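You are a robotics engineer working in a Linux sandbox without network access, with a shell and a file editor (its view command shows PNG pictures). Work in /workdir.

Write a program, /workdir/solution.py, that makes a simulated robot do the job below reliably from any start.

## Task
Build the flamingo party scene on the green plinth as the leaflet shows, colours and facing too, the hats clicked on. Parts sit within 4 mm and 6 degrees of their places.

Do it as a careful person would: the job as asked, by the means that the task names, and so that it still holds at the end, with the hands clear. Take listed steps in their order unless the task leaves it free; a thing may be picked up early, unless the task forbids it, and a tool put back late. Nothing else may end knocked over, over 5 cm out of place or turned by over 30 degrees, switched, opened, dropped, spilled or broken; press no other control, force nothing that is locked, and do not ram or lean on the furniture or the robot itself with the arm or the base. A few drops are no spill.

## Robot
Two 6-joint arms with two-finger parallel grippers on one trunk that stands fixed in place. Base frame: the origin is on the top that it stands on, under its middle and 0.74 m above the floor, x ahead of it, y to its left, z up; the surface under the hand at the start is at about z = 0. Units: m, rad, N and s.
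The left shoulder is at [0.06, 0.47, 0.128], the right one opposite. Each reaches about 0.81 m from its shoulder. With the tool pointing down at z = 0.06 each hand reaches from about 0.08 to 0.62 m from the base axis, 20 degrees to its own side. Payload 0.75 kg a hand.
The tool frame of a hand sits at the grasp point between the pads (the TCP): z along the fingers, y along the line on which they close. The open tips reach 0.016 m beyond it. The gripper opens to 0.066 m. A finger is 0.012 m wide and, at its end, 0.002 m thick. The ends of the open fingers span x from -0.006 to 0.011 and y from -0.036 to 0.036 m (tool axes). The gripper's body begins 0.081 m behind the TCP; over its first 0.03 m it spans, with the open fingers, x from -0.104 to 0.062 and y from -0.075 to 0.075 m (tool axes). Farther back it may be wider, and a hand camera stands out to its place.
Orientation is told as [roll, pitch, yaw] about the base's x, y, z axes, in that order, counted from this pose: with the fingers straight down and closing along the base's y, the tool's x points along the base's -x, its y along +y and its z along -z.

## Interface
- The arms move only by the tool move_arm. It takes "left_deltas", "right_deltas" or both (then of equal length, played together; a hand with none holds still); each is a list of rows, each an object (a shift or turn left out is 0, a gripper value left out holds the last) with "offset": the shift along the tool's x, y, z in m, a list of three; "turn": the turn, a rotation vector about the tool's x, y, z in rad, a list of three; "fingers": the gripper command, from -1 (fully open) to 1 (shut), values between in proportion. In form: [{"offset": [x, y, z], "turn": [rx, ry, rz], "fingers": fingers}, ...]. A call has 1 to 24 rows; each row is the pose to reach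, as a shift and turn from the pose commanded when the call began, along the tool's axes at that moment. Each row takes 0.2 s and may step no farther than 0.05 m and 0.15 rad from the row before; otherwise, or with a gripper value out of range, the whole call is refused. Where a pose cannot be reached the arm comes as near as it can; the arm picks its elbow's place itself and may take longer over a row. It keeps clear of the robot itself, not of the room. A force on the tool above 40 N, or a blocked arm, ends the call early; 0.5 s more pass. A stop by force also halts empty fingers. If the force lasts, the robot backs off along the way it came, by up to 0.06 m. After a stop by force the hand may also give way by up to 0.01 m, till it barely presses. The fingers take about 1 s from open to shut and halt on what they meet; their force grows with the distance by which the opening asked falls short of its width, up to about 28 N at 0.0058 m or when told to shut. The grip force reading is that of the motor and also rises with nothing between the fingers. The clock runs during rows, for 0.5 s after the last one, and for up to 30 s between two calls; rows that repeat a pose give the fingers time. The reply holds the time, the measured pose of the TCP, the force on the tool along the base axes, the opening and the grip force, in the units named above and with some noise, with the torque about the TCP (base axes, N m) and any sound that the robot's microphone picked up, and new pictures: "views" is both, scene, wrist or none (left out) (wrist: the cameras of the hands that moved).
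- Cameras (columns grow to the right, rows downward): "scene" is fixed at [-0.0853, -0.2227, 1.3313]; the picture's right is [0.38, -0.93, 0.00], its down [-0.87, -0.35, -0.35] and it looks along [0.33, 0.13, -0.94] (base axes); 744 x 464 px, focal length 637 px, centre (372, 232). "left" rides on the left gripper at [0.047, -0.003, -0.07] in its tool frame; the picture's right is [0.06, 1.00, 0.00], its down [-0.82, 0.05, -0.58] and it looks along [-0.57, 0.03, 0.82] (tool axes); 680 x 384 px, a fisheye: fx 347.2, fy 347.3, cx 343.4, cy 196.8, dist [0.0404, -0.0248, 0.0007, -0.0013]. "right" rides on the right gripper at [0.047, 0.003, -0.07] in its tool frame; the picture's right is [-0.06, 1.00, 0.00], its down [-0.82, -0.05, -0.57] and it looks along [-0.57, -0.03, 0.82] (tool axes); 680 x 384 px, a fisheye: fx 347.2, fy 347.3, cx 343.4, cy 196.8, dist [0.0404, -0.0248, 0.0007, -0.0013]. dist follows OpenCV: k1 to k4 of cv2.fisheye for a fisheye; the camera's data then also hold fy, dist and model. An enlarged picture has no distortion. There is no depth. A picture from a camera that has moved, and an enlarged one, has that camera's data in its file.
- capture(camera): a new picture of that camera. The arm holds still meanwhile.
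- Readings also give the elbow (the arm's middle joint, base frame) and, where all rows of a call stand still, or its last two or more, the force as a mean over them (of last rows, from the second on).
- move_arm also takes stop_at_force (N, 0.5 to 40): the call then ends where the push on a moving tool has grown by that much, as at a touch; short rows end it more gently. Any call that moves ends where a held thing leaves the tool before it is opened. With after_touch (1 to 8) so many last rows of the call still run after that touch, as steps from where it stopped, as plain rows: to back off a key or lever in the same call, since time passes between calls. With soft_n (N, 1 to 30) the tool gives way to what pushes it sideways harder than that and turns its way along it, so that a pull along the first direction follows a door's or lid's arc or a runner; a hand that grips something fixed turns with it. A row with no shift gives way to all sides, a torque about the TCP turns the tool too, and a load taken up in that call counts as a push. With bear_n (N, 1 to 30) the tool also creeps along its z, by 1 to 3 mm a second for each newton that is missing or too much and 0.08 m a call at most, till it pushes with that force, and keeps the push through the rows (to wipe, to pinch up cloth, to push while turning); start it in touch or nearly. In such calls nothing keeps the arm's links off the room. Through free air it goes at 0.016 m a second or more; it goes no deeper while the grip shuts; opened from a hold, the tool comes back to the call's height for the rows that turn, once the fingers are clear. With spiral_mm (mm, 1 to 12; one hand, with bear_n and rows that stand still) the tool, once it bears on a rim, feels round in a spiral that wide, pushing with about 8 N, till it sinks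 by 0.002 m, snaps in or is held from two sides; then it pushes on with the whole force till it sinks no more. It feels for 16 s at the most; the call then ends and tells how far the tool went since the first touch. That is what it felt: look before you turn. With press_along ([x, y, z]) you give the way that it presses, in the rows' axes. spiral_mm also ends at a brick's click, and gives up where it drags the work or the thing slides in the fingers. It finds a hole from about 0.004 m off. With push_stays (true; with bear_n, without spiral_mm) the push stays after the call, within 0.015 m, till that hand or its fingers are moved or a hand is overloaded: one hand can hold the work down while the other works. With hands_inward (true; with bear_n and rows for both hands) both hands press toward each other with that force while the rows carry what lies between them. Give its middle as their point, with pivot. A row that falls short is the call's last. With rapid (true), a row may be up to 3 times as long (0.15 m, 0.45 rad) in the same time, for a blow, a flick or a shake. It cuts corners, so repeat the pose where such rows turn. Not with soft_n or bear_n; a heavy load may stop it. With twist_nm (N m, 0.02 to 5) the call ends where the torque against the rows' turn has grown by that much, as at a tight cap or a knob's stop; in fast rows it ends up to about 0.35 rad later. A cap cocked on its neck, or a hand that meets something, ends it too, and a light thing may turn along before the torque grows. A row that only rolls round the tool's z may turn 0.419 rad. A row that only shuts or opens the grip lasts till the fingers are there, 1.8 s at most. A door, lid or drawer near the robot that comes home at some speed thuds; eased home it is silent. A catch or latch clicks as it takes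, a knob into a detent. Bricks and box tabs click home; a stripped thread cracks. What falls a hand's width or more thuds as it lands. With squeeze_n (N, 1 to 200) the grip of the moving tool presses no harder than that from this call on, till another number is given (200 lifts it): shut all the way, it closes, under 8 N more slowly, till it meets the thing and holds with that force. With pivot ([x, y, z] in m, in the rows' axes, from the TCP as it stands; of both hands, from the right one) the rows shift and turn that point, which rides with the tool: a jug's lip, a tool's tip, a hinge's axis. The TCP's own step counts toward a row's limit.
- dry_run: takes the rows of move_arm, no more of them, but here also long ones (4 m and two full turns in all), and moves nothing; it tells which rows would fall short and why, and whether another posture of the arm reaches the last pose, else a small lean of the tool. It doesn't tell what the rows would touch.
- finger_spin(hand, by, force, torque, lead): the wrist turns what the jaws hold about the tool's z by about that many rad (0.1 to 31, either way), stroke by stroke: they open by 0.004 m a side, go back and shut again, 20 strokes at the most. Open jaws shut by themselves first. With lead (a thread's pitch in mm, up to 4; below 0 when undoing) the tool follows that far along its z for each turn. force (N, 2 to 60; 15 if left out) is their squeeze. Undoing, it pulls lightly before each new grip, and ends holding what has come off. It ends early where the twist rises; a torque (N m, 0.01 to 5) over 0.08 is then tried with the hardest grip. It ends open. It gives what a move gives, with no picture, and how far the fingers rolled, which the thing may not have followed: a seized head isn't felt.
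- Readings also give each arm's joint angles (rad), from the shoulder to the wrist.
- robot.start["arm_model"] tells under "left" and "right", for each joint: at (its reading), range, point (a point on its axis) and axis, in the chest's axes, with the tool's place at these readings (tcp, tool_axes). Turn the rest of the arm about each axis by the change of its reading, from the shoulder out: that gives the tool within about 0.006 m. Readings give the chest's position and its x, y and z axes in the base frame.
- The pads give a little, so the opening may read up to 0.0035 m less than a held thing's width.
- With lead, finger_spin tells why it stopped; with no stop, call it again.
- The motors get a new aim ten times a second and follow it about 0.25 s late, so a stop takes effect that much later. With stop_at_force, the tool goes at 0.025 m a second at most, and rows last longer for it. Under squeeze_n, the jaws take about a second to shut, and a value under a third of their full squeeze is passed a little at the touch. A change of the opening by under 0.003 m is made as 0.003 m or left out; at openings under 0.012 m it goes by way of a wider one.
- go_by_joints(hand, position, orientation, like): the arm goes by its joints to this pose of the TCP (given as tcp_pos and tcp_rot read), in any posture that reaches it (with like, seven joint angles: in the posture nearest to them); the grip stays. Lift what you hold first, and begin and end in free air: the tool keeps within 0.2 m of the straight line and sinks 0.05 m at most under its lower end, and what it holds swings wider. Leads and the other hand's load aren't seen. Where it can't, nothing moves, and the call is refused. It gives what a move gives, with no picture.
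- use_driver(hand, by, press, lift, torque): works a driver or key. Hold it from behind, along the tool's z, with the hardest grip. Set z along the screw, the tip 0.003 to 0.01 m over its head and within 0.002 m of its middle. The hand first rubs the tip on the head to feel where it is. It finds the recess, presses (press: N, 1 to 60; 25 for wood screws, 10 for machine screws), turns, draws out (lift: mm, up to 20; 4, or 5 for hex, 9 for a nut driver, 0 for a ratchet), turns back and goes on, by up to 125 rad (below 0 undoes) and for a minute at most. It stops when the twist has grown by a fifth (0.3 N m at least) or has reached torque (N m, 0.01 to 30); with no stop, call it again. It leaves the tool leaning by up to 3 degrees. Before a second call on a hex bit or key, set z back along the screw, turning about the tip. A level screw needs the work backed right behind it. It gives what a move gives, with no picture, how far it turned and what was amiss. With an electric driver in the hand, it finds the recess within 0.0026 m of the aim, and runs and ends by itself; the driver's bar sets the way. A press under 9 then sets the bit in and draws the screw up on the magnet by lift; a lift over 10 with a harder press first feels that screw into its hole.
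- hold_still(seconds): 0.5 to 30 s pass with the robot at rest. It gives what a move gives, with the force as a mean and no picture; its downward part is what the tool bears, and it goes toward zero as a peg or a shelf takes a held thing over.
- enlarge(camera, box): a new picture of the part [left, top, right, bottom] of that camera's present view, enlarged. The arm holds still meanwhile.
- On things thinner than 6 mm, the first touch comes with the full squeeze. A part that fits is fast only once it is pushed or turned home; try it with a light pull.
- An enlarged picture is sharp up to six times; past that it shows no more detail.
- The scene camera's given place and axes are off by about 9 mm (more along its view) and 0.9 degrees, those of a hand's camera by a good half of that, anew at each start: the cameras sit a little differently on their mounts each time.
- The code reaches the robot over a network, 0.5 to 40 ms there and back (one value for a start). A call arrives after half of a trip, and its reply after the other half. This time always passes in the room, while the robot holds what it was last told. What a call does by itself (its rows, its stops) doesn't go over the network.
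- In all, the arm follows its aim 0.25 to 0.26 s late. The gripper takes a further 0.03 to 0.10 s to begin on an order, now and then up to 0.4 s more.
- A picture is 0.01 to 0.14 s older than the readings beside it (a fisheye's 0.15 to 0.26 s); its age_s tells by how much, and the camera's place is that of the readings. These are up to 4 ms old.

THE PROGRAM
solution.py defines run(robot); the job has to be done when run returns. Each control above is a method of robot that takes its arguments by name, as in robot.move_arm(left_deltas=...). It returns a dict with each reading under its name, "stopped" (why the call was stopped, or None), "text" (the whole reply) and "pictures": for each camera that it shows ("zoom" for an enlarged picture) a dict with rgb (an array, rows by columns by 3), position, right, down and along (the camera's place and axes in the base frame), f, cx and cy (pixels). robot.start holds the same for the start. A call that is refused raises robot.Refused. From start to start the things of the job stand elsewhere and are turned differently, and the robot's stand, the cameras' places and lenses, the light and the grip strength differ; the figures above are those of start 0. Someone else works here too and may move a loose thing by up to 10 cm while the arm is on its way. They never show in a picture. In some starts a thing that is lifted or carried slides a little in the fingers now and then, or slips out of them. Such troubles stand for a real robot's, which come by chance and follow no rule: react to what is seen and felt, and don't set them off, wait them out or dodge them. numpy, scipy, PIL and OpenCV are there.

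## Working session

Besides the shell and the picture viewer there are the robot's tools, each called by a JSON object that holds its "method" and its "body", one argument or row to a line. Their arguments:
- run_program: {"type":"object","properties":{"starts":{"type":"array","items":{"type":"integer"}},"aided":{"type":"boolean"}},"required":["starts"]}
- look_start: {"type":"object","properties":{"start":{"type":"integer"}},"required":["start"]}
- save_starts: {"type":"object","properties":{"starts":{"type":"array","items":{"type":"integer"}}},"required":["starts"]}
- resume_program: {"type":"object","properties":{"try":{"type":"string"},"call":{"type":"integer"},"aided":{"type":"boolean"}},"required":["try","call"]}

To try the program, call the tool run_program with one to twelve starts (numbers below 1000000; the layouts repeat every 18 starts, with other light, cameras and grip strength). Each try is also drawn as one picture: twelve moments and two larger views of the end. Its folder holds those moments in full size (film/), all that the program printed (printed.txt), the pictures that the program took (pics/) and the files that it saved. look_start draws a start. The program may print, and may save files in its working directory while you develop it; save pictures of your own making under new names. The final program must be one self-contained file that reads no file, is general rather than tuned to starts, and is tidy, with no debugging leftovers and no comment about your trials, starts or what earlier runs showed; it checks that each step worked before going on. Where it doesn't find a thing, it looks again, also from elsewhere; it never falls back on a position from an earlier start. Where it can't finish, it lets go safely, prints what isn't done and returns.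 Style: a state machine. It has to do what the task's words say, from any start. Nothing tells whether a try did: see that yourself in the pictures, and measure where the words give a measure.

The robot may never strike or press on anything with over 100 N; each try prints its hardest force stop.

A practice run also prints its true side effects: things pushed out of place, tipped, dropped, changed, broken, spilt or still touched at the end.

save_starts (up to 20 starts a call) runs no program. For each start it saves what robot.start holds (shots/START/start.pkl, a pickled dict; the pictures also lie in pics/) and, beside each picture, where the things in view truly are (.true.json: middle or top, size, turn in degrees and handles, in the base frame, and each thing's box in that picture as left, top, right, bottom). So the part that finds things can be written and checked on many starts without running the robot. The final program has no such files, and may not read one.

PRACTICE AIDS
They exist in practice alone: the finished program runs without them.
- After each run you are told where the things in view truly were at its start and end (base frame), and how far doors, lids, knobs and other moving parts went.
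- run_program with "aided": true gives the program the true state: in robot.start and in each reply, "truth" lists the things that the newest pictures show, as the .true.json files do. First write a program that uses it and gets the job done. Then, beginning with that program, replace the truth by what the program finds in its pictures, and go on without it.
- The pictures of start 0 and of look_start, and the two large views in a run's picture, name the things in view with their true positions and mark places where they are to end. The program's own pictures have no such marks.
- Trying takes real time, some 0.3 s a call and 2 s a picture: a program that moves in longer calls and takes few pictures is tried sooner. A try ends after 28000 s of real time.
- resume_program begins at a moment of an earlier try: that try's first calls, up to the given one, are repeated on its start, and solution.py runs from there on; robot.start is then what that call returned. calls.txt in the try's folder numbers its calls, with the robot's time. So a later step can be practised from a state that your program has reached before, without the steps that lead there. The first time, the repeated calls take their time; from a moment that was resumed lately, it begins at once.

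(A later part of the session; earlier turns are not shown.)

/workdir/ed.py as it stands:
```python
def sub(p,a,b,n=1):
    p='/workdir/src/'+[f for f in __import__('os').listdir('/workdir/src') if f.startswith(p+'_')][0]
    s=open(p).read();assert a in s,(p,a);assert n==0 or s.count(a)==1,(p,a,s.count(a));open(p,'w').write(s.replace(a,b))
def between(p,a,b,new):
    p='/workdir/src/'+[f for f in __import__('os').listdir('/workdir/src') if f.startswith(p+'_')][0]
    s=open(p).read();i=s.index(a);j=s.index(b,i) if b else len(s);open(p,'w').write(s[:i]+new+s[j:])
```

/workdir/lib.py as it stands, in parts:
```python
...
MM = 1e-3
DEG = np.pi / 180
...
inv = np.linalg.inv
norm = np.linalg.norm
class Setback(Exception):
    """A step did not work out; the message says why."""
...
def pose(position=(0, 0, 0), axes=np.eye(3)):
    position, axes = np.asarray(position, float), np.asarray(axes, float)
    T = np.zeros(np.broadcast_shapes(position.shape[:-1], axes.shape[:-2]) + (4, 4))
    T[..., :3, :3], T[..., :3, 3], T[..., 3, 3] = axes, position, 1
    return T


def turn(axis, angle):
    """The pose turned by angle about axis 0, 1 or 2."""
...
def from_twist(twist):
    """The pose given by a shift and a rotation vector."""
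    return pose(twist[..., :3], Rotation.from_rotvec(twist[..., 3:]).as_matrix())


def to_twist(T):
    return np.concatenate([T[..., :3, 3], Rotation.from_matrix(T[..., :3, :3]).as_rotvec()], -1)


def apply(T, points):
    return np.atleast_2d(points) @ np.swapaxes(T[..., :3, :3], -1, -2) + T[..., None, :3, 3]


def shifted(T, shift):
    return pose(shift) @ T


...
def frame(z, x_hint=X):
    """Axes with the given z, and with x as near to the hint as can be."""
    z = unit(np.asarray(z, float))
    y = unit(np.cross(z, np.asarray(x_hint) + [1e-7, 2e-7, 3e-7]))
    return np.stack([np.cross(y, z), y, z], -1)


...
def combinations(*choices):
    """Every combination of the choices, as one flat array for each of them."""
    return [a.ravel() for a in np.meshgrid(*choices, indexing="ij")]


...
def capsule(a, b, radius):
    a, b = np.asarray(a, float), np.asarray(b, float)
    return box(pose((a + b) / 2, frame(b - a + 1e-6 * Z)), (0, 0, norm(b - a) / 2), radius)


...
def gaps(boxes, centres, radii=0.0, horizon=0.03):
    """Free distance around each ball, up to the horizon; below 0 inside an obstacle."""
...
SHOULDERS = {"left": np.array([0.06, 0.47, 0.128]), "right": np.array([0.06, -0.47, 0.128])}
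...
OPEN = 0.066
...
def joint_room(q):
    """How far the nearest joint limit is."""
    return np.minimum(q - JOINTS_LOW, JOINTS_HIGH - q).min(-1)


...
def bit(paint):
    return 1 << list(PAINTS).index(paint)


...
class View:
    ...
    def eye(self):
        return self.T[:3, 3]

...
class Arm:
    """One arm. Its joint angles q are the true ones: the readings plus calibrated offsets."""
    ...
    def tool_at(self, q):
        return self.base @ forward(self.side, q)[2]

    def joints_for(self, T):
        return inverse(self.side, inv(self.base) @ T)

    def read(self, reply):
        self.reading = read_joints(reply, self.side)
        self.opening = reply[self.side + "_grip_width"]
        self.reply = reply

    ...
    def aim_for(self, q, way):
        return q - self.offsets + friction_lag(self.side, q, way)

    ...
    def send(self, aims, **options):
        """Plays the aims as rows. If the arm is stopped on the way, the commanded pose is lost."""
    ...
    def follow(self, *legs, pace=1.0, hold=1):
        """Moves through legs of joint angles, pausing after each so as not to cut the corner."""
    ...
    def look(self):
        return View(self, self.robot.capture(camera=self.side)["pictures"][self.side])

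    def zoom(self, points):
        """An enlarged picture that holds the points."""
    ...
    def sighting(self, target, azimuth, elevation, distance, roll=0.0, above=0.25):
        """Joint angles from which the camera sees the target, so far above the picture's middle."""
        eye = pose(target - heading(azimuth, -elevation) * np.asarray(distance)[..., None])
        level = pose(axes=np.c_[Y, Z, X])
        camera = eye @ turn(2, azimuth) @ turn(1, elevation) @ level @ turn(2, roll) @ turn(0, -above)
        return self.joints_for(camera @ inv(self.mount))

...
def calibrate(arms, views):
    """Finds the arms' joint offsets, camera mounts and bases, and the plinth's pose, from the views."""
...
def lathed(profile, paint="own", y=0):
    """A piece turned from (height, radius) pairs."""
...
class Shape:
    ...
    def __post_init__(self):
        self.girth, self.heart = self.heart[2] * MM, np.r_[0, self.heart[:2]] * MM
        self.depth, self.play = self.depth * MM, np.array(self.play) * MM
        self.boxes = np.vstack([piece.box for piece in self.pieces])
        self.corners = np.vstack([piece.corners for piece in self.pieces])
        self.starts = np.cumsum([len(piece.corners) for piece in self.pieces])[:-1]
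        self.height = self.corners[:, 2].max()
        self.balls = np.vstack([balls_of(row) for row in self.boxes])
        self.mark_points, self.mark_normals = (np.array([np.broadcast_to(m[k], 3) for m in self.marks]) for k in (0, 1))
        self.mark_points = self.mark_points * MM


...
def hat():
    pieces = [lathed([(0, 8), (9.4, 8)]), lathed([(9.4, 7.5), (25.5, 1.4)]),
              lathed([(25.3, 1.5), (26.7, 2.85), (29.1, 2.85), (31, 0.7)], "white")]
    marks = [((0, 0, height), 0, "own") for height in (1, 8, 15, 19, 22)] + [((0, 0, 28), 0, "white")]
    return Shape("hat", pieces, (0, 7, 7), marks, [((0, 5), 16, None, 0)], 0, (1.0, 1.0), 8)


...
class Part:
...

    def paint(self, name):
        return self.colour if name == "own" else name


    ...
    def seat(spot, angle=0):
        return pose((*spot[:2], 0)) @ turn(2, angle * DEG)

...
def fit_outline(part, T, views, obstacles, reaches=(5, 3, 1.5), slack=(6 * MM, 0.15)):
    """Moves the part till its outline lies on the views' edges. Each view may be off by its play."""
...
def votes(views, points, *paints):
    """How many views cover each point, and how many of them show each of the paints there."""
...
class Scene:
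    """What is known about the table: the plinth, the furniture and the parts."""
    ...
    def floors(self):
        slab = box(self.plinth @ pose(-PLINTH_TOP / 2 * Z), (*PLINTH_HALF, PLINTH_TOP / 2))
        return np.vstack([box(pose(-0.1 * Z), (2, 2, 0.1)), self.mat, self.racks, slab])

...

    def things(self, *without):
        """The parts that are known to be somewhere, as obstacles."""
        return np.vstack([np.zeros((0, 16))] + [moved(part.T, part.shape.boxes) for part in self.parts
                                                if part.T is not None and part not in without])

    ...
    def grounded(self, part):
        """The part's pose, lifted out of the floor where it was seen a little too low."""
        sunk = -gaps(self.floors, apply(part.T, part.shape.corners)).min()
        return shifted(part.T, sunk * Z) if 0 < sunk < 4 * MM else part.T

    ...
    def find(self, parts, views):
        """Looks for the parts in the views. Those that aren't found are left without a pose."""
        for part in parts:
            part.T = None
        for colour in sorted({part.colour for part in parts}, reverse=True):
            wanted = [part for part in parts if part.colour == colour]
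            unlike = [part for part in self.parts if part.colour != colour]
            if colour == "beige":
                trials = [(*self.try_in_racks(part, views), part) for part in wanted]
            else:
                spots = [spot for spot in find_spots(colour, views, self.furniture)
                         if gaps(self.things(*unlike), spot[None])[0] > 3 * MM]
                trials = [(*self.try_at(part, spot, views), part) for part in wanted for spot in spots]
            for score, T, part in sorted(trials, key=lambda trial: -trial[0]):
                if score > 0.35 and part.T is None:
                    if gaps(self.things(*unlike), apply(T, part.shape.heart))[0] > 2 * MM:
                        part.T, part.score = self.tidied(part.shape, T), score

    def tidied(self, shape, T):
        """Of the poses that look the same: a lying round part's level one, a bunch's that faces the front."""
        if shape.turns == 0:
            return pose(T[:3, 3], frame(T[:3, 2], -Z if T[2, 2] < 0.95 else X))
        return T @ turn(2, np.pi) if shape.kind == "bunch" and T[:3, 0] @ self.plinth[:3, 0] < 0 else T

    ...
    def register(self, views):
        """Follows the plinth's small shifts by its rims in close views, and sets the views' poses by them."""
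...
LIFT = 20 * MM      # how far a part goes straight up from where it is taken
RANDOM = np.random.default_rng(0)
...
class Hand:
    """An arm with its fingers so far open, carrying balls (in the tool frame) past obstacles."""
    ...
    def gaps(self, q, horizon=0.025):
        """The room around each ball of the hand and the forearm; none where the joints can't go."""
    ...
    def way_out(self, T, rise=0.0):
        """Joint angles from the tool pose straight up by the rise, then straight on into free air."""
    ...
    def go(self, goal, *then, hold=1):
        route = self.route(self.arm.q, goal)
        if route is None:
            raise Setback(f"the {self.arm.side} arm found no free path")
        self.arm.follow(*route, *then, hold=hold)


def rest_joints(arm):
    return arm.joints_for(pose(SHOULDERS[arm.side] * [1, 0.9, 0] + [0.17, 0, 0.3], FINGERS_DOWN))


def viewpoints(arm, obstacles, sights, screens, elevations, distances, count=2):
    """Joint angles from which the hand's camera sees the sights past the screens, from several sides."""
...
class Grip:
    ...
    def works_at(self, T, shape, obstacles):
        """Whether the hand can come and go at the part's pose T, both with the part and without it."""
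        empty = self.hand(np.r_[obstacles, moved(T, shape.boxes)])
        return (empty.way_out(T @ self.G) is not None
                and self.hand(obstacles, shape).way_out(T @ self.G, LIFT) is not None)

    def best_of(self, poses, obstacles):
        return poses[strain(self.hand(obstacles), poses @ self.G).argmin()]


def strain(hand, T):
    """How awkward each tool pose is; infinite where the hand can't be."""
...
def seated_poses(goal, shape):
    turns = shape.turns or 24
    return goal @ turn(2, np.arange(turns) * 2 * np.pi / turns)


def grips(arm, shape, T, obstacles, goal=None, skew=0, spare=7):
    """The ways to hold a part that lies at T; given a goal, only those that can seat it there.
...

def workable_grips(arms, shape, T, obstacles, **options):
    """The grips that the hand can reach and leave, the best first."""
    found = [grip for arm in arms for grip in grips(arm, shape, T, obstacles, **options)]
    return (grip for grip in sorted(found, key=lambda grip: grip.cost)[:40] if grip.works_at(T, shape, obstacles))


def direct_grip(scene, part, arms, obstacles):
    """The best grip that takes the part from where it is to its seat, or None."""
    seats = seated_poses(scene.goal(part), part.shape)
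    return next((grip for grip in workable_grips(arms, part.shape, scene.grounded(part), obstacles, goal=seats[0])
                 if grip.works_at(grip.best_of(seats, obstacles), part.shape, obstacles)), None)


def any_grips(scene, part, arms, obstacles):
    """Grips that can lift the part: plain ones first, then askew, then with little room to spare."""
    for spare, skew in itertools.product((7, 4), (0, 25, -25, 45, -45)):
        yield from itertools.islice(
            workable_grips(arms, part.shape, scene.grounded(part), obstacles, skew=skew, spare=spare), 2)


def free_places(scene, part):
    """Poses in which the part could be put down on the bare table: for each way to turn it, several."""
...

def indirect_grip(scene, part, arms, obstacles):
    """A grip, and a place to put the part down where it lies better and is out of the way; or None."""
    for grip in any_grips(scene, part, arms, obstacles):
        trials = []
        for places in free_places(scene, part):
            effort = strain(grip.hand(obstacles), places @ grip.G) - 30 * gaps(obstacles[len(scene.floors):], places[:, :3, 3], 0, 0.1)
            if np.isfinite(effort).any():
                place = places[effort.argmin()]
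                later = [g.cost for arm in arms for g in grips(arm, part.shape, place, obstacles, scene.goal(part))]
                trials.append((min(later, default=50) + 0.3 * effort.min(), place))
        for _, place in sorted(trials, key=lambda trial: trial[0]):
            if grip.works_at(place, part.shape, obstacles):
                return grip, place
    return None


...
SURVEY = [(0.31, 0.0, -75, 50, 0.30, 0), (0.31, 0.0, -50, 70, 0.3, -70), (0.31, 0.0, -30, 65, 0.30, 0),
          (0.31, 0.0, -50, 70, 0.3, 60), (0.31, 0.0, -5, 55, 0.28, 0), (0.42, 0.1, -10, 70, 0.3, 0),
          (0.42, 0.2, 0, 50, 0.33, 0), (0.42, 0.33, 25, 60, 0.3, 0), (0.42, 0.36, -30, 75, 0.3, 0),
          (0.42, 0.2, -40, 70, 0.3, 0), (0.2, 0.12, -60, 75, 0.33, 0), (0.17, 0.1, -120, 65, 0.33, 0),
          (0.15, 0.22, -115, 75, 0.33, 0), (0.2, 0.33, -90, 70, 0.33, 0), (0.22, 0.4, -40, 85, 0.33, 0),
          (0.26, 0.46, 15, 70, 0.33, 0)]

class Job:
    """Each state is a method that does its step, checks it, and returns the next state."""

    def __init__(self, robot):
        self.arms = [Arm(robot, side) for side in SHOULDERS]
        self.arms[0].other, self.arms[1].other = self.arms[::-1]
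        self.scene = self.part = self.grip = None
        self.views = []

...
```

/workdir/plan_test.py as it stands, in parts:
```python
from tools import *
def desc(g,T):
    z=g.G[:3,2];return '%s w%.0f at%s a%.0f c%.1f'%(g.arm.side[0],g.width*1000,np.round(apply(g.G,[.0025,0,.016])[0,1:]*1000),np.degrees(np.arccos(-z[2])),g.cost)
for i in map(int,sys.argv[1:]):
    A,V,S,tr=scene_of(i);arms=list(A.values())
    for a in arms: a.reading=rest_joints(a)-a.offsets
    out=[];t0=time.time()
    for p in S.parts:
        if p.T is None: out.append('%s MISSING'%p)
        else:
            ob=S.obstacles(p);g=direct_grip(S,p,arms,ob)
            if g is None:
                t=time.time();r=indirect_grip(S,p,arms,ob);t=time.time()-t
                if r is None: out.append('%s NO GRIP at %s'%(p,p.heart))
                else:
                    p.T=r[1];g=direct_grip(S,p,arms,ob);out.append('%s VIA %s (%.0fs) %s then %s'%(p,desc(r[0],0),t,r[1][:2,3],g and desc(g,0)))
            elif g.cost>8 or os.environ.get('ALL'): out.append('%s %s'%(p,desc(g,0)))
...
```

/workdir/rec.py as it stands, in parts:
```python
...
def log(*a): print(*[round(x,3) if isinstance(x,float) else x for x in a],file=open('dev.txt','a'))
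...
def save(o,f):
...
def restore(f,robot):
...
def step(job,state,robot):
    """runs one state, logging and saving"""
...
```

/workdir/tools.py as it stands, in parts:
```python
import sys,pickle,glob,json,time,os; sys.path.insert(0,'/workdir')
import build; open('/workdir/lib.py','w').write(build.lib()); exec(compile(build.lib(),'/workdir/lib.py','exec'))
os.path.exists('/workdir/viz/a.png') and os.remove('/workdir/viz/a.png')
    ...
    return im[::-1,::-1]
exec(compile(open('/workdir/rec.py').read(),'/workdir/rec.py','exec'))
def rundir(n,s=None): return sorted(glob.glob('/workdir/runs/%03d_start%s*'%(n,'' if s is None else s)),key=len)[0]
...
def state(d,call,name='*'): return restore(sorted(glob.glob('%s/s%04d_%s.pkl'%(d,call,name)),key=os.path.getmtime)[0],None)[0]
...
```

View /workdir/viz/a.png

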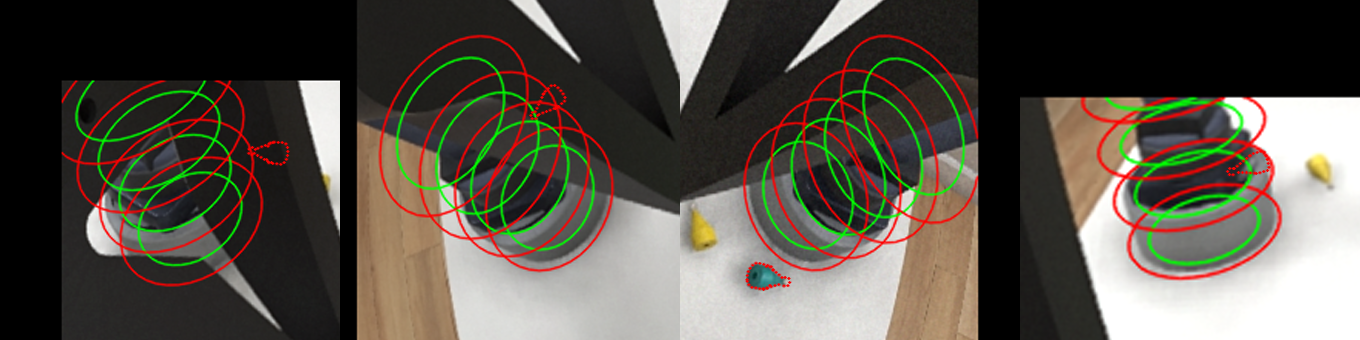

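```bash
cd /workdir && python3 - <<'E'
from ed import *
sub('f',"lathed([(9.4, 7.5), (25.5, 1.4)]),\n","lathed([(9.4, 7.5), (14, 5.76)]), lathed([(14, 5.76), (25.5, 1.4)]),\n")
sub('i',"(0, 25, -25, 45, -45)):","(0, 25, -25, 45, -45, 60, -60)):")
sub('i','''def workable_grips(arms, shape, T, obstacles, **options):
    """The grips that the hand can reach and leave, the best first."""
    found = [grip for arm in arms for grip in grips(arm, shape, T, obstacles, **options)]
    return (grip for grip in sorted(found, key=lambda grip: grip.cost)[:40] if grip.works_at(T, shape, obstacles))
''','''def workable_grips(scene, part, arms, obstacles, **options):
    """The grips that the hand can reach and leave, the best first. After setbacks, others get their turn."""
    T = scene.grounded(part)
    found = [grip for arm in arms for grip in grips(arm, part.shape, T, obstacles, **options)]
    found.sort(key=lambda grip: grip.cost + RANDOM.normal(0, 0.25 * part.setbacks))
    return (grip for grip in found[:40] if grip.works_at(T, part.shape, obstacles))
''')
sub('i',"workable_grips(arms, part.shape, scene.grounded(part), obstacles, goal=seats[0])","workable_grips(scene, part, arms, obstacles, goal=seats[0])")
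sub('i',"""itertools.islice(
            workable_grips(arms, part.shape, scene.grounded(part), obstacles, skew=skew, spare=spare), 2)""","itertools.islice(workable_grips(scene, part, arms, obstacles, skew=skew, spare=spare), 2)")
between('i','def indirect_grip',None,'''def easiest_places(scene, part, grip):
    """For each way to turn the held part, the roomy place that the hand reaches best, and with what effort."""
    for places in free_places(scene, part):
        room = gaps(np.r_[scene.surroundings, scene.things(part)], places[:, :3, 3], horizon=0.1)
        effort = strain(grip.hand(scene.obstacles(part)), places @ grip.G) - 30 * room
        if np.isfinite(effort).any():
            yield effort.min(), places[effort.argmin()]


def indirect_grip(scene, part, arms, obstacles):
    """A grip, and a place to put the part down where it lies better and is out of the way; or None."""
    for grip in any_grips(scene, part, arms, obstacles):
        trials = []
        for effort, place in easiest_places(scene, part, grip):
            later = [g.cost for arm in arms for g in grips(arm, part.shape, place, obstacles, scene.goal(part))]
            trials.append((min(later, default=50) + 0.3 * effort, place))
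        for _, place in sorted(trials, key=lambda trial: trial[0]):
            if grip.works_at(place, part.shape, obstacles):
                return grip, place
    return None


''')
sub('h','''    def things(self''','''    def find_studs(self, views):
        """The small wooden studs that stand on the mat."""
        for mat in self.mat:
            x, y = np.meshgrid(*(np.arange(0.02 - half, half - 0.02, 1.5 * MM) for half in mat[12:14]), indexing="ij")
            points = apply(pose(mat[:3], mat[3:12].reshape(3, 3)), np.dstack([x, y, 0 * x + 7 * MM]))
            seen, wood = votes(views, points, bit("wood"))
            clear = gaps(np.r_[self.floors[2:], self.things()], points) > 8 * MM
            labels, count = ndimage.label((wood > 0.4 * seen) & (wood > 1) & clear)
            for stud in (points[labels == k + 1] for k in range(count)):
                if 6 < len(stud) < 30 and np.ptp(stud, axis=0).max() < 9 * MM:
                    middle = stud.mean(0)
                    self.surroundings = np.r_[self.surroundings, capsule(middle - 4 * MM * Z, middle + 3 * MM * Z, 2 * MM)]

    def things(self''')
sub('h','''            for score, T, part in sorted(trials, key=lambda trial: -trial[0]):
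                if score > 0.35 and part.T is None:
                    if gaps(self.things(*unlike), apply(T, part.shape.heart))[0] > 2 * MM:
                        part.T, part.score = self.tidied(part.shape, T), score
''','''            for score, T, part in sorted(trials, key=lambda trial: -trial[0]):
                if T is not None and part.T is None:
                    heart = apply(T, part.shape.heart)
                    if gaps(self.things(*unlike), heart)[0] > 2 * MM:
                        if score > 0.35:
                            part.T = self.tidied(part.shape, T)
                            log("found", str(part), float(score), 1000 * part.heart, part.T[:3, 2])
                        elif part.lost_at is None:
                            part.lost_at = heart[0]
''')
sub('h','''        for part in parts:
            part.T = None
        for colour''','''        for part in parts:
            part.lose()
        for colour''')
sub('f','''    def paint(self, name):''','''    def lose(self):
        if self.T is not None:
            self.lost_at, self.T, self.seated = self.heart, None, False

    def paint(self, name):''')
sub('f','''        self.height = self.corners[:, 2].max()
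''','''        self.height = self.corners[:, 2].max()
        self.span = self.corners[self.corners[:, 2] < 0.5 * MM, 1].max()
''')
open('src/j_landing.py','w').write('''# ------------------------------------------------------------------ seating

SHOULDER = np.eye(6)[1]
NEARBY = np.dstack(np.meshgrid(*[np.arange(-35, 36) * 0.1 * MM] * 2, indexing="ij"))


class Landing:
    """Brings a held part's foot into its seat. The joints stick and slip, so the part is made to hover
    again and again till it hangs right. Then the shoulder alone lowers it, on an arc that is known."""

    def __init__(self, grip, shape, mouth):
        self.arm, self.G, self.shape, self.mouth = grip.arm, grip.G, shape, mouth
        self.belief = (1 + np.sum(NEARBY ** 2, -1) / (0.7 * MM) ** 2) ** -3     # where the seat truly is
        self.lag = np.zeros(6)

    def joints(self, twist):
        return self.arm.joints_for(self.mouth @ from_twist(twist) @ self.G)

    def foot(self, q=None):
        """The foot's shift and turn from the mouth."""
        return to_twist(inv(self.mouth) @ self.arm.tool_at(self.arm.q if q is None else q) @ inv(self.G))

    def swung(self, q, height):
        """The joint angles with the shoulder turned till the foot is at the height."""
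        for _ in range(2):
            now, then = self.foot(q + np.outer((0, 1e-3), SHOULDER))[:, 2]
            q = q + SHOULDER * 1e-3 * (height - now) / (then - now)
        return q

    def enters(self, foot):
        """For each place where the seat may be, the chance that the foot enters it."""
        spare = self.shape.play - [abs(foot[5]) * self.shape.span, 0] - np.abs(NEARBY - foot[:2])
        return np.prod(0.5 + 0.5 * np.tanh(spare / (0.2 * MM)), -1)

    def hover(self):
        """Hovers till the foot hangs over the likeliest place."""
        chances = cv2.filter2D(self.belief, -1, self.enters(np.zeros(6)), borderType=cv2.BORDER_CONSTANT)
        wanted = np.r_[NEARBY.reshape(-1, 2)[chances.argmax()], 0, 0, 0, 0]
        for fussiness in np.linspace(0.85, 0.2, 24):
            q = self.joints(wanted - self.lag * [1, 1, 0, 0, 0, 1])
            self.arm.follow(self.swung(q, 15 * MM), self.swung(q, 6 * MM - self.lag[2]), hold=2)
            foot = self.foot(self.swung(self.arm.q, 0))
            self.lag += 0.5 * (foot - wanted + (self.foot()[2] - 6 * MM) * np.eye(6)[2])
            log("   hover", 1000 * foot, 1000 * self.foot()[2], float(np.sum(self.belief * self.enters(foot)) / chances.max()))
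            if np.sum(self.belief * self.enters(foot)) > fussiness * chances.max():
                return foot
        raise Setback("the arm would not come to rest over the seat")

    def touch_down(self):
        """One try; tells whether the foot went in."""
        foot, q = self.hover(), self.arm.q
        slack = np.where(SHOULDER, self.arm.aim, self.arm.aim_for(q, 0))
        lowered = slack + self.swung(q, -4 * MM) - q
        self.arm.send(np.r_[np.linspace(slack, lowered, 4), [lowered]])
        self.belief *= 1 - 0.9 * self.enters(foot)
        log("  touch", 1000 * foot[[0, 1, 5]], 1000 * self.foot()[:3])
        return self.foot()[2] < -2.2 * MM

    def push(self, depth):
        """Aims the foot straight down to the depth; tells how deep it gets."""
        start = self.foot() * [1, 1, 0, 1, 1, 1]
        self.arm.follow(self.joints(start - depth * np.eye(6)[2]), pace=0.06)
        log("  push", 1000 * depth, 1000 * self.foot(), self.arm.reply[self.arm.side + "_ft_force"], [l for l in self.arm.reply["text"].split("\\n") if not l.startswith(("left", "right", "chest", "t:"))])
        return -self.foot()[2]


''')
between('k','class Job:',None,'''# Where a lost part is looked for.
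SEARCH = np.c_[(*combinations((0.13, 0.29, 0.45), (-0.36, -0.18, 0, 0.18, 0.34)), np.full(15, 0.02))]
PATIENCE = 8    # setbacks with one part before it is left undone


def cube(middle, half):
    return middle + half * np.r_[np.eye(3), -np.eye(3)]


class Job:
    """Each state is a method that does its step, checks it, and returns the next state."""

    def __init__(self, robot):
        self.arms = [Arm(robot, side) for side in SHOULDERS]
        self.arms[0].other, self.arms[1].other = self.arms[::-1]
        self.scene = self.part = self.grip = None
        self.place = None       # where the part is to be put down, if not in its seat
        self.holding = False
        self.views = []

    # ---- helpers

    def free_hand(self, arm):
        return Hand(arm, self.scene.obstacles(), arm.opening)

    def loaded_hand(self):
        return self.grip.hand(self.scene.obstacles(self.part), self.part.shape)

    def park(self, arm):
        if np.abs(arm.q - rest_joints(arm)).max() > 0.1:
            self.free_hand(arm).go(rest_joints(arm))
        if arm.opening < OPEN - 3 * MM:
            arm.grip(OPEN)

    def nearest_arm(self, point):
        return min(self.arms, key=lambda arm: norm(SHOULDERS[arm.side] - point))

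    def look_at(self, arm, sights, screens, elevations, distances, frame_points=None):
        """Views of the sights from two sides, enlarged to the frame's points if there are any."""
        views = []
        for q in viewpoints(arm, self.scene.obstacles(), sights, screens, elevations, distances):
            self.free_hand(arm).go(q, hold=3)
            views.append(arm.look() if frame_points is None else arm.zoom(frame_points))
        return views

    def check_hold(self):
        """Follows the held part with the hand, and makes sure that it is still there."""
        self.part.T = self.grip.arm.tool @ inv(self.grip.G)
        if not 0.3 * self.grip.width < self.grip.arm.opening < self.grip.opening - 2 * MM:
            self.holding = False
            raise Setback(f"the {self.part} is not in the hand")

    def withdraw(self, hand, rise=0.0):
        arm = hand.arm
        way = hand.way_out(arm.tool, rise)
        if way is None:
            way = arm.joints_for(shifted(arm.tool, np.outer(np.arange(0, 0.041, 0.008), Z)))
            way = way[joint_room(way) > -0.05]
        arm.follow(way, pace=0.5)

    def let_go(self):
        arm = self.grip.arm
        arm.follow(arm.q)
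        arm.grip(self.grip.opening)
        self.holding = False
        self.withdraw(self.grip.hand(self.scene.obstacles()))

    def hover_over(self, T, height):
        """Carries the part to that height over the pose."""
        hand = self.loaded_hand()
        way = hand.way_out(shifted(T @ self.grip.G, height * Z), 8 * MM)
        if way is None:
            raise Setback(f"there is no room to bring the {self.part} down")
        if norm(to_twist(inv(hand.arm.tool_at(way[0])) @ hand.arm.tool) / np.repeat([0.025, 0.25], 3)) < 1:
            hand.arm.follow(way[1], way[0], hold=2)
        else:
            hand.go(way[-1], way[::-1], hold=2)
        self.check_hold()

    def seated_pose(self):
        """The seated pose that suits the part as it lies in the hand."""
        return self.grip.best_of(seated_poses(self.scene.goal(self.part), self.part.shape),
                                 self.scene.obstacles(self.part))

    def sits_well(self, part, views):
        """Whether the views show the part in its seat."""
        goal = self.scene.goal(part)
        fit = fit_outline(part, part.T, views, self.scene.obstacles(part), (5, 3, 1.5, 1), (3 * MM, 0.04))
        off = apply(fit.T, part.shape.height / 2 * Z) - apply(goal, part.shape.height / 2 * Z)
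        log("sits", str(part), float(fit.support), 1000 * off[0], float(np.degrees(np.arccos(fit.T[2, 2]))))
        if fit.support > 0.3:
            part.T = fit.T
        return fit.support > 0.3 and abs(off[0, 2]) < 3 * MM and norm(off) < 7 * MM

    # ---- states

    def survey(self):
        views = []
        self.arms[0].follow(rest_joints(self.arms[0]))
        for arm in self.arms[::-1]:
            mirror = np.sign(SHOULDERS[arm.side][1])
            for x, y, azimuth, elevation, distance, roll in SURVEY:
                target = np.array([x, y * mirror if y else -0.04, 0.02])
                arm.follow(arm.sighting(target, mirror * azimuth * DEG, elevation * DEG, distance, mirror * roll * DEG),
                           hold=2)
                views.append(arm.look())
            arm.follow(rest_joints(arm))
        self.scene = Scene(calibrate(self.arms, views), views)
        self.scene.find(self.scene.parts, views)
        self.scene.find_studs(views)
        return self.choose

    def choose(self):
        """Takes up the next part in the leaflet's order; parts with no known place are looked for first."""
        waiting = [part for part in self.scene.parts if not part.seated and part.setbacks < PATIENCE
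                   and (part.bearer is None or part.bearer.setbacks < PATIENCE)]
        missing = [part for part in waiting if part.T is None]
        self.part, self.grip, self.place = (missing + waiting + [None])[0], None, None
        return self.search if missing else self.locate if waiting else self.inspect

    def search(self):
        part, scene = self.part, self.scene
        first = scene.plinth[:3, 3] if part.lost_at is None else part.lost_at * [1, 1, 0] + 0.02 * Z
        views = []
        for target in [first, *sorted(SEARCH, key=lambda target: norm(target - first))]:
            arm = self.nearest_arm(target)
            self.park(arm.other)
            try:
                views += self.look_at(arm, cube(target + 0.02 * Z, 0.02), scene.obstacles(), (65, 50, 80), (0.22, 0.28, 0.34))
            except Setback:
                continue
            scene.find([p for p in scene.parts if p.T is None], views[-6:])
            if part.T is not None:
                return self.choose
        part.setbacks += PATIENCE // 3
        raise Setback(f"the {part} was not found")

    def locate(self):
        part, scene = self.part, self.scene
        for arm in self.arms:
            self.park(arm)
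        grip = direct_grip(scene, part, self.arms, scene.obstacles(part))
        sights = apply(part.T, part.shape.mark_points * [0, 1, 1])
        extent = norm(part.shape.corners - part.shape.heart, axis=1).max() + 0.012
        self.views = self.look_at(grip.arm if grip else self.nearest_arm(part.heart), sights, scene.obstacles(part),
                                  (50, 35, 65, 80), max(0.17, 2.3 * extent) + np.array([0, 0.05, 0.11]),
                                  cube(part.heart, extent))
        scene.find([part], self.views)
        if part.T is None:
            raise Setback(f"the {part} is not where it was")
        return self.plan

    def plan(self):
        part, scene = self.part, self.scene
        obstacles = scene.obstacles(part)
        self.grip = direct_grip(scene, part, self.arms, obstacles)
        if self.grip is None:
            self.grip, self.place = indirect_grip(scene, part, self.arms, obstacles) or (None, None)
        if self.grip is None:
            raise Setback(f"there is no way to take hold of the {part}")
        log("grip", self.grip.arm.side, 1000 * apply(self.grip.G, [0.0025, 0, 0.016])[0], self.grip.G[:3, 2], 1000 * self.grip.opening, float(self.grip.cost), self.place is not None)
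        return self.approach

    def approach(self):
        """Brings the hand before the part and lets its own camera see that the part is still there."""
        part, scene, grip = self.part, self.scene, self.grip
        self.park(grip.arm.other)
        hand = grip.hand(scene.obstacles())
        way = hand.way_out(scene.grounded(part) @ grip.G)
        if way is None:
            raise Setback(f"there is no room to reach the {part}")
        grip.arm.grip(grip.opening)
        hand.go(way[-1], hold=3)
        view = grip.arm.zoom(np.r_[apply(part.T, part.shape.corners), cube(part.heart, 0.02)])
        view.play = 0.3 * MM
        self.views.append(view)
        alone = fit_outline(part, part.T, [view], scene.obstacles(part), (4, 2.5, 1.5), (2 * MM, 0.02))
        fit = fit_outline(part, alone.T, self.views, scene.obstacles(part), (3, 2, 1))
        log("approach", float(alone.support), float(fit.support), 1000 * (apply(fit.T, part.shape.heart)[0] - part.heart))
        if alone.support < 0.15:
            raise Setback(f"the {part} is no longer where it was")
        lift = scene.grounded(part)[:3, 3] - part.T[:3, 3]
        part.T = scene.tidied(part.shape, fit.T) if part.shape.turns else shifted(part.T, apply(fit.T, part.shape.heart)[0] - part.heart)
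        self.way = grip.arm.joints_for(shifted(grip.arm.tool_at(way), (part.T @ grip.G - grip.arm.tool_at(way[0]))[:3, 3]))
        return self.grasp

    def grasp(self):
        part, grip, arm = self.part, self.grip, self.grip.arm
        arm.follow(self.way[::-1], pace=0.4, hold=2)
        log("grasp error", 1000 * to_twist(inv(part.T @ grip.G) @ arm.tool))
        arm.grip(0)
        log("width", arm.opening, arm.reply[arm.side + "_grasp_force"])
        grip.G = inv(part.T) @ arm.tool
        grip.G = grip.G @ pose(inv(grip.G)[1, 3] * 0 * Y)
        self.holding = True
        self.check_hold()
        self.withdraw(self.loaded_hand(), LIFT)
        self.check_hold()
        return self.carry if self.place is None else self.put_down

    def put_down(self):
        self.hover_over(self.place, 10 * MM)
        arm = self.grip.arm
        arm.follow(arm.joints_for(shifted(self.place @ self.grip.G, 1 * MM * Z)), pace=0.1, hold=2)
        self.check_hold()
        self.let_go()
        return self.choose

    def carry(self):
        self.hover_over(self.seated_pose(), self.part.shape.depth + 12 * MM)
        return self.measure

    def measure(self):
        """The other hand looks how the part lies in the fingers, and where its seat is."""
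        part, scene, grip = self.part, self.scene, self.grip
        mouth = scene.mouth(part)[:3, 3]
        sights = np.r_[[mouth + 1 * MM * Z], apply(part.T, np.outer((0, 0.15, 0.3), part.shape.height * Z))]
        shown = np.r_[apply(part.T, part.shape.corners), cube(mouth, 0.03)]
        self.views = self.look_at(grip.arm.other, sights, scene.obstacles(part), (30, 20, 40, 52),
                                  (0.16, 0.2, 0.26, 0.33), shown)
        self.check_hold()
        before = scene.plinth
        if part.bearer:
            fit = fit_outline(part.bearer, part.bearer.T, self.views, scene.obstacles(part.bearer), (5, 3, 1.5, 0.7))
            log("bearer", float(fit.support), 1000 * to_twist(inv(part.bearer.T) @ fit.T), 1000 * fit.shifts.ravel())
            part.bearer.T = fit.T
            for view, shift in zip(self.views, fit.shifts):
                view.T, view.play = shifted(view.T, -shift), 0.15 * MM
        elif scene.register(self.views) < 2:
            raise Setback("the plinth is not where it was")
        fit = fit_outline(part, part.T, self.views, scene.obstacles(part), (7, 5, 3, 1.5, 0.7))
        change = to_twist(inv(part.T) @ fit.T)
        log("in hand", 1000 * change, float(fit.support), 1000 * np.sqrt(np.diag(fit.doubt)), "plinth", 1000 * to_twist(inv(before) @ scene.plinth)[[0, 1, 5]])
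        if fit.support < 0.3:
            raise Setback(f"the {part} could not be made out in the hand")
        part.T, grip.G = fit.T, inv(fit.T) @ grip.arm.tool
        return self.carry if norm(change[3:5]) > 0.07 or norm(change[:3]) > 7 * MM else self.insert

    def insert(self):
        part, depth = self.part, self.part.shape.depth
        poses = seated_poses(self.scene.mouth(part), part.shape)
        mouth = poses[(poses[:, :3, 0] @ part.T[:3, 0]).argmax()]
        if part.shape.turns == 0:
            mouth = pose(mouth[:3, 3], frame(mouth[:3, 2], part.T[:3, 0]))
        landing = Landing(self.grip, part.shape, mouth)
        if not any(landing.touch_down() for _ in range(4)):
            raise Setback(f"the {part} did not find its way in")
        if part.bearer:
            for extra in range(0, 25, 3):
                landing.push(depth + extra * MM)
                if "click" in self.grip.arm.reply["text"]:
                    break
        elif landing.push(depth / 2 + 1 * MM) < depth / 2 - 2 * MM or landing.push(depth + 2 * MM) < depth - 2.5 * MM:
            raise Setback(f"the {part} stuck on its way in")
        self.check_hold()
        return self.release

    def release(self):
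        self.part.seated = True
        self.let_go()
        self.views = [self.grip.arm.other.zoom(np.r_[apply(self.part.T, self.part.shape.corners), cube(self.scene.mouth(self.part)[:3, 3], 0.03)])]
        self.scene.register(self.views)
        if not self.sits_well(self.part, self.views):
            self.part.seated = False
            raise Setback(f"the {self.part} does not sit in its seat")
        return self.choose

    def recover(self):
        """After a setback: goes on with a part that is still held, else lets go and starts afresh."""
        if self.holding:
            self.check_hold()
            if self.part.setbacks >= PATIENCE:
                self.place = min(easiest_places(self.scene, self.part, self.grip), key=lambda found: found[0])[1]
            self.withdraw(self.loaded_hand(), LIFT)
            return self.carry if self.place is None else self.put_down
        if self.grip:
            self.let_go()
        return self.choose

    def inspect(self):
        for arm in self.arms:
            self.park(arm)
        return None


''')
E
cat > build.py <<'E'
import glob,sys,re
def lib(): return ''.join(open(f).read() for f in sorted(glob.glob('/workdir/src/*.py')))
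if __name__=='__main__':
    open('/workdir/lib.py','w').write(lib())
    if len(sys.argv)>1:
        if sys.argv[1]=='final': text=re.sub(r'(?m)^ *log\(.*\n','',lib()).rstrip()+'\n'
        else: text=lib().rstrip()+'\n\n\n'+open('/workdir/rec.py').read()+'\n\n'+open(sys.argv[1]).read()
        open('/workdir/solution.py','w').write(text)
E
cat > exp/full.py <<'E'
RESUME=None
def main(robot):
    if RESUME: job,name=restore(RESUME,robot);state=getattr(job,name);[a.read(robot.start) for a in job.arms]
    else: job=Job(robot);state=job.survey
    total=0
    while state:
        try: state=step(job,state,robot)
        except Setback as s:
            log('!! SETBACK',s);total+=1
            if job.scene is None or total>25: break
            job.part.setbacks+=1 if state.__name__=='measure' or not job.holding else 1;state=job.recover
            if job.part.setbacks>=3: job.part.setbacks=max(job.part.setbacks,PATIENCE)
            if job.part.setbacks>PATIENCE+3: break
    if job.scene: save((job,'choose',CALLS[0]),'s%04d_end.pkl'%CALLS[0]);print('undone',[str(p) for p in job.scene.parts if not p.seated],'setbacks',total)
E
python3 build.py exp/full.py; export OMP_NUM_THREADS=1 OPENBLAS_NUM_THREADS=1; rm -f cache/scene*.pkl; python3 plan_test.py 13; du -sh runs; df -h /workdir | tail -1
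```

```text
13 7s teal present MISSING | yellow hat VIA r w16 at[-2.  4.] a72 c3.9 (1s) [0.12 0.13] then l w16 at[0. 6.] a100 c4.7 | teal hat VIA l w16 at[1. 5.] a90 c5.1 (1s) [0.12 0.21] then r w16 at[-1.  4.] a70 c5.5 | beige backdrop MISSING
774M	runs
/dev/vda        252G  2.3G   79G   3% /
```

```bash
cd /workdir && wc -l src/*.py exp/full.py rec.py tools.py build.py
```

```text
   143 src/a_geometry.py
   104 src/b_kinematics.py
   134 src/c_camera.py
   130 src/d_arm.py
   217 src/e_plinth.py
   182 src/f_shapes.py
   161 src/g_seeing.py
   218 src/h_scene.py
   261 src/i_planning.py
    66 src/j_landing.py
   297 src/k_job.py
    14 exp/full.py
    47 rec.py
   107 tools.py
     8 build.py
  2089 total
```

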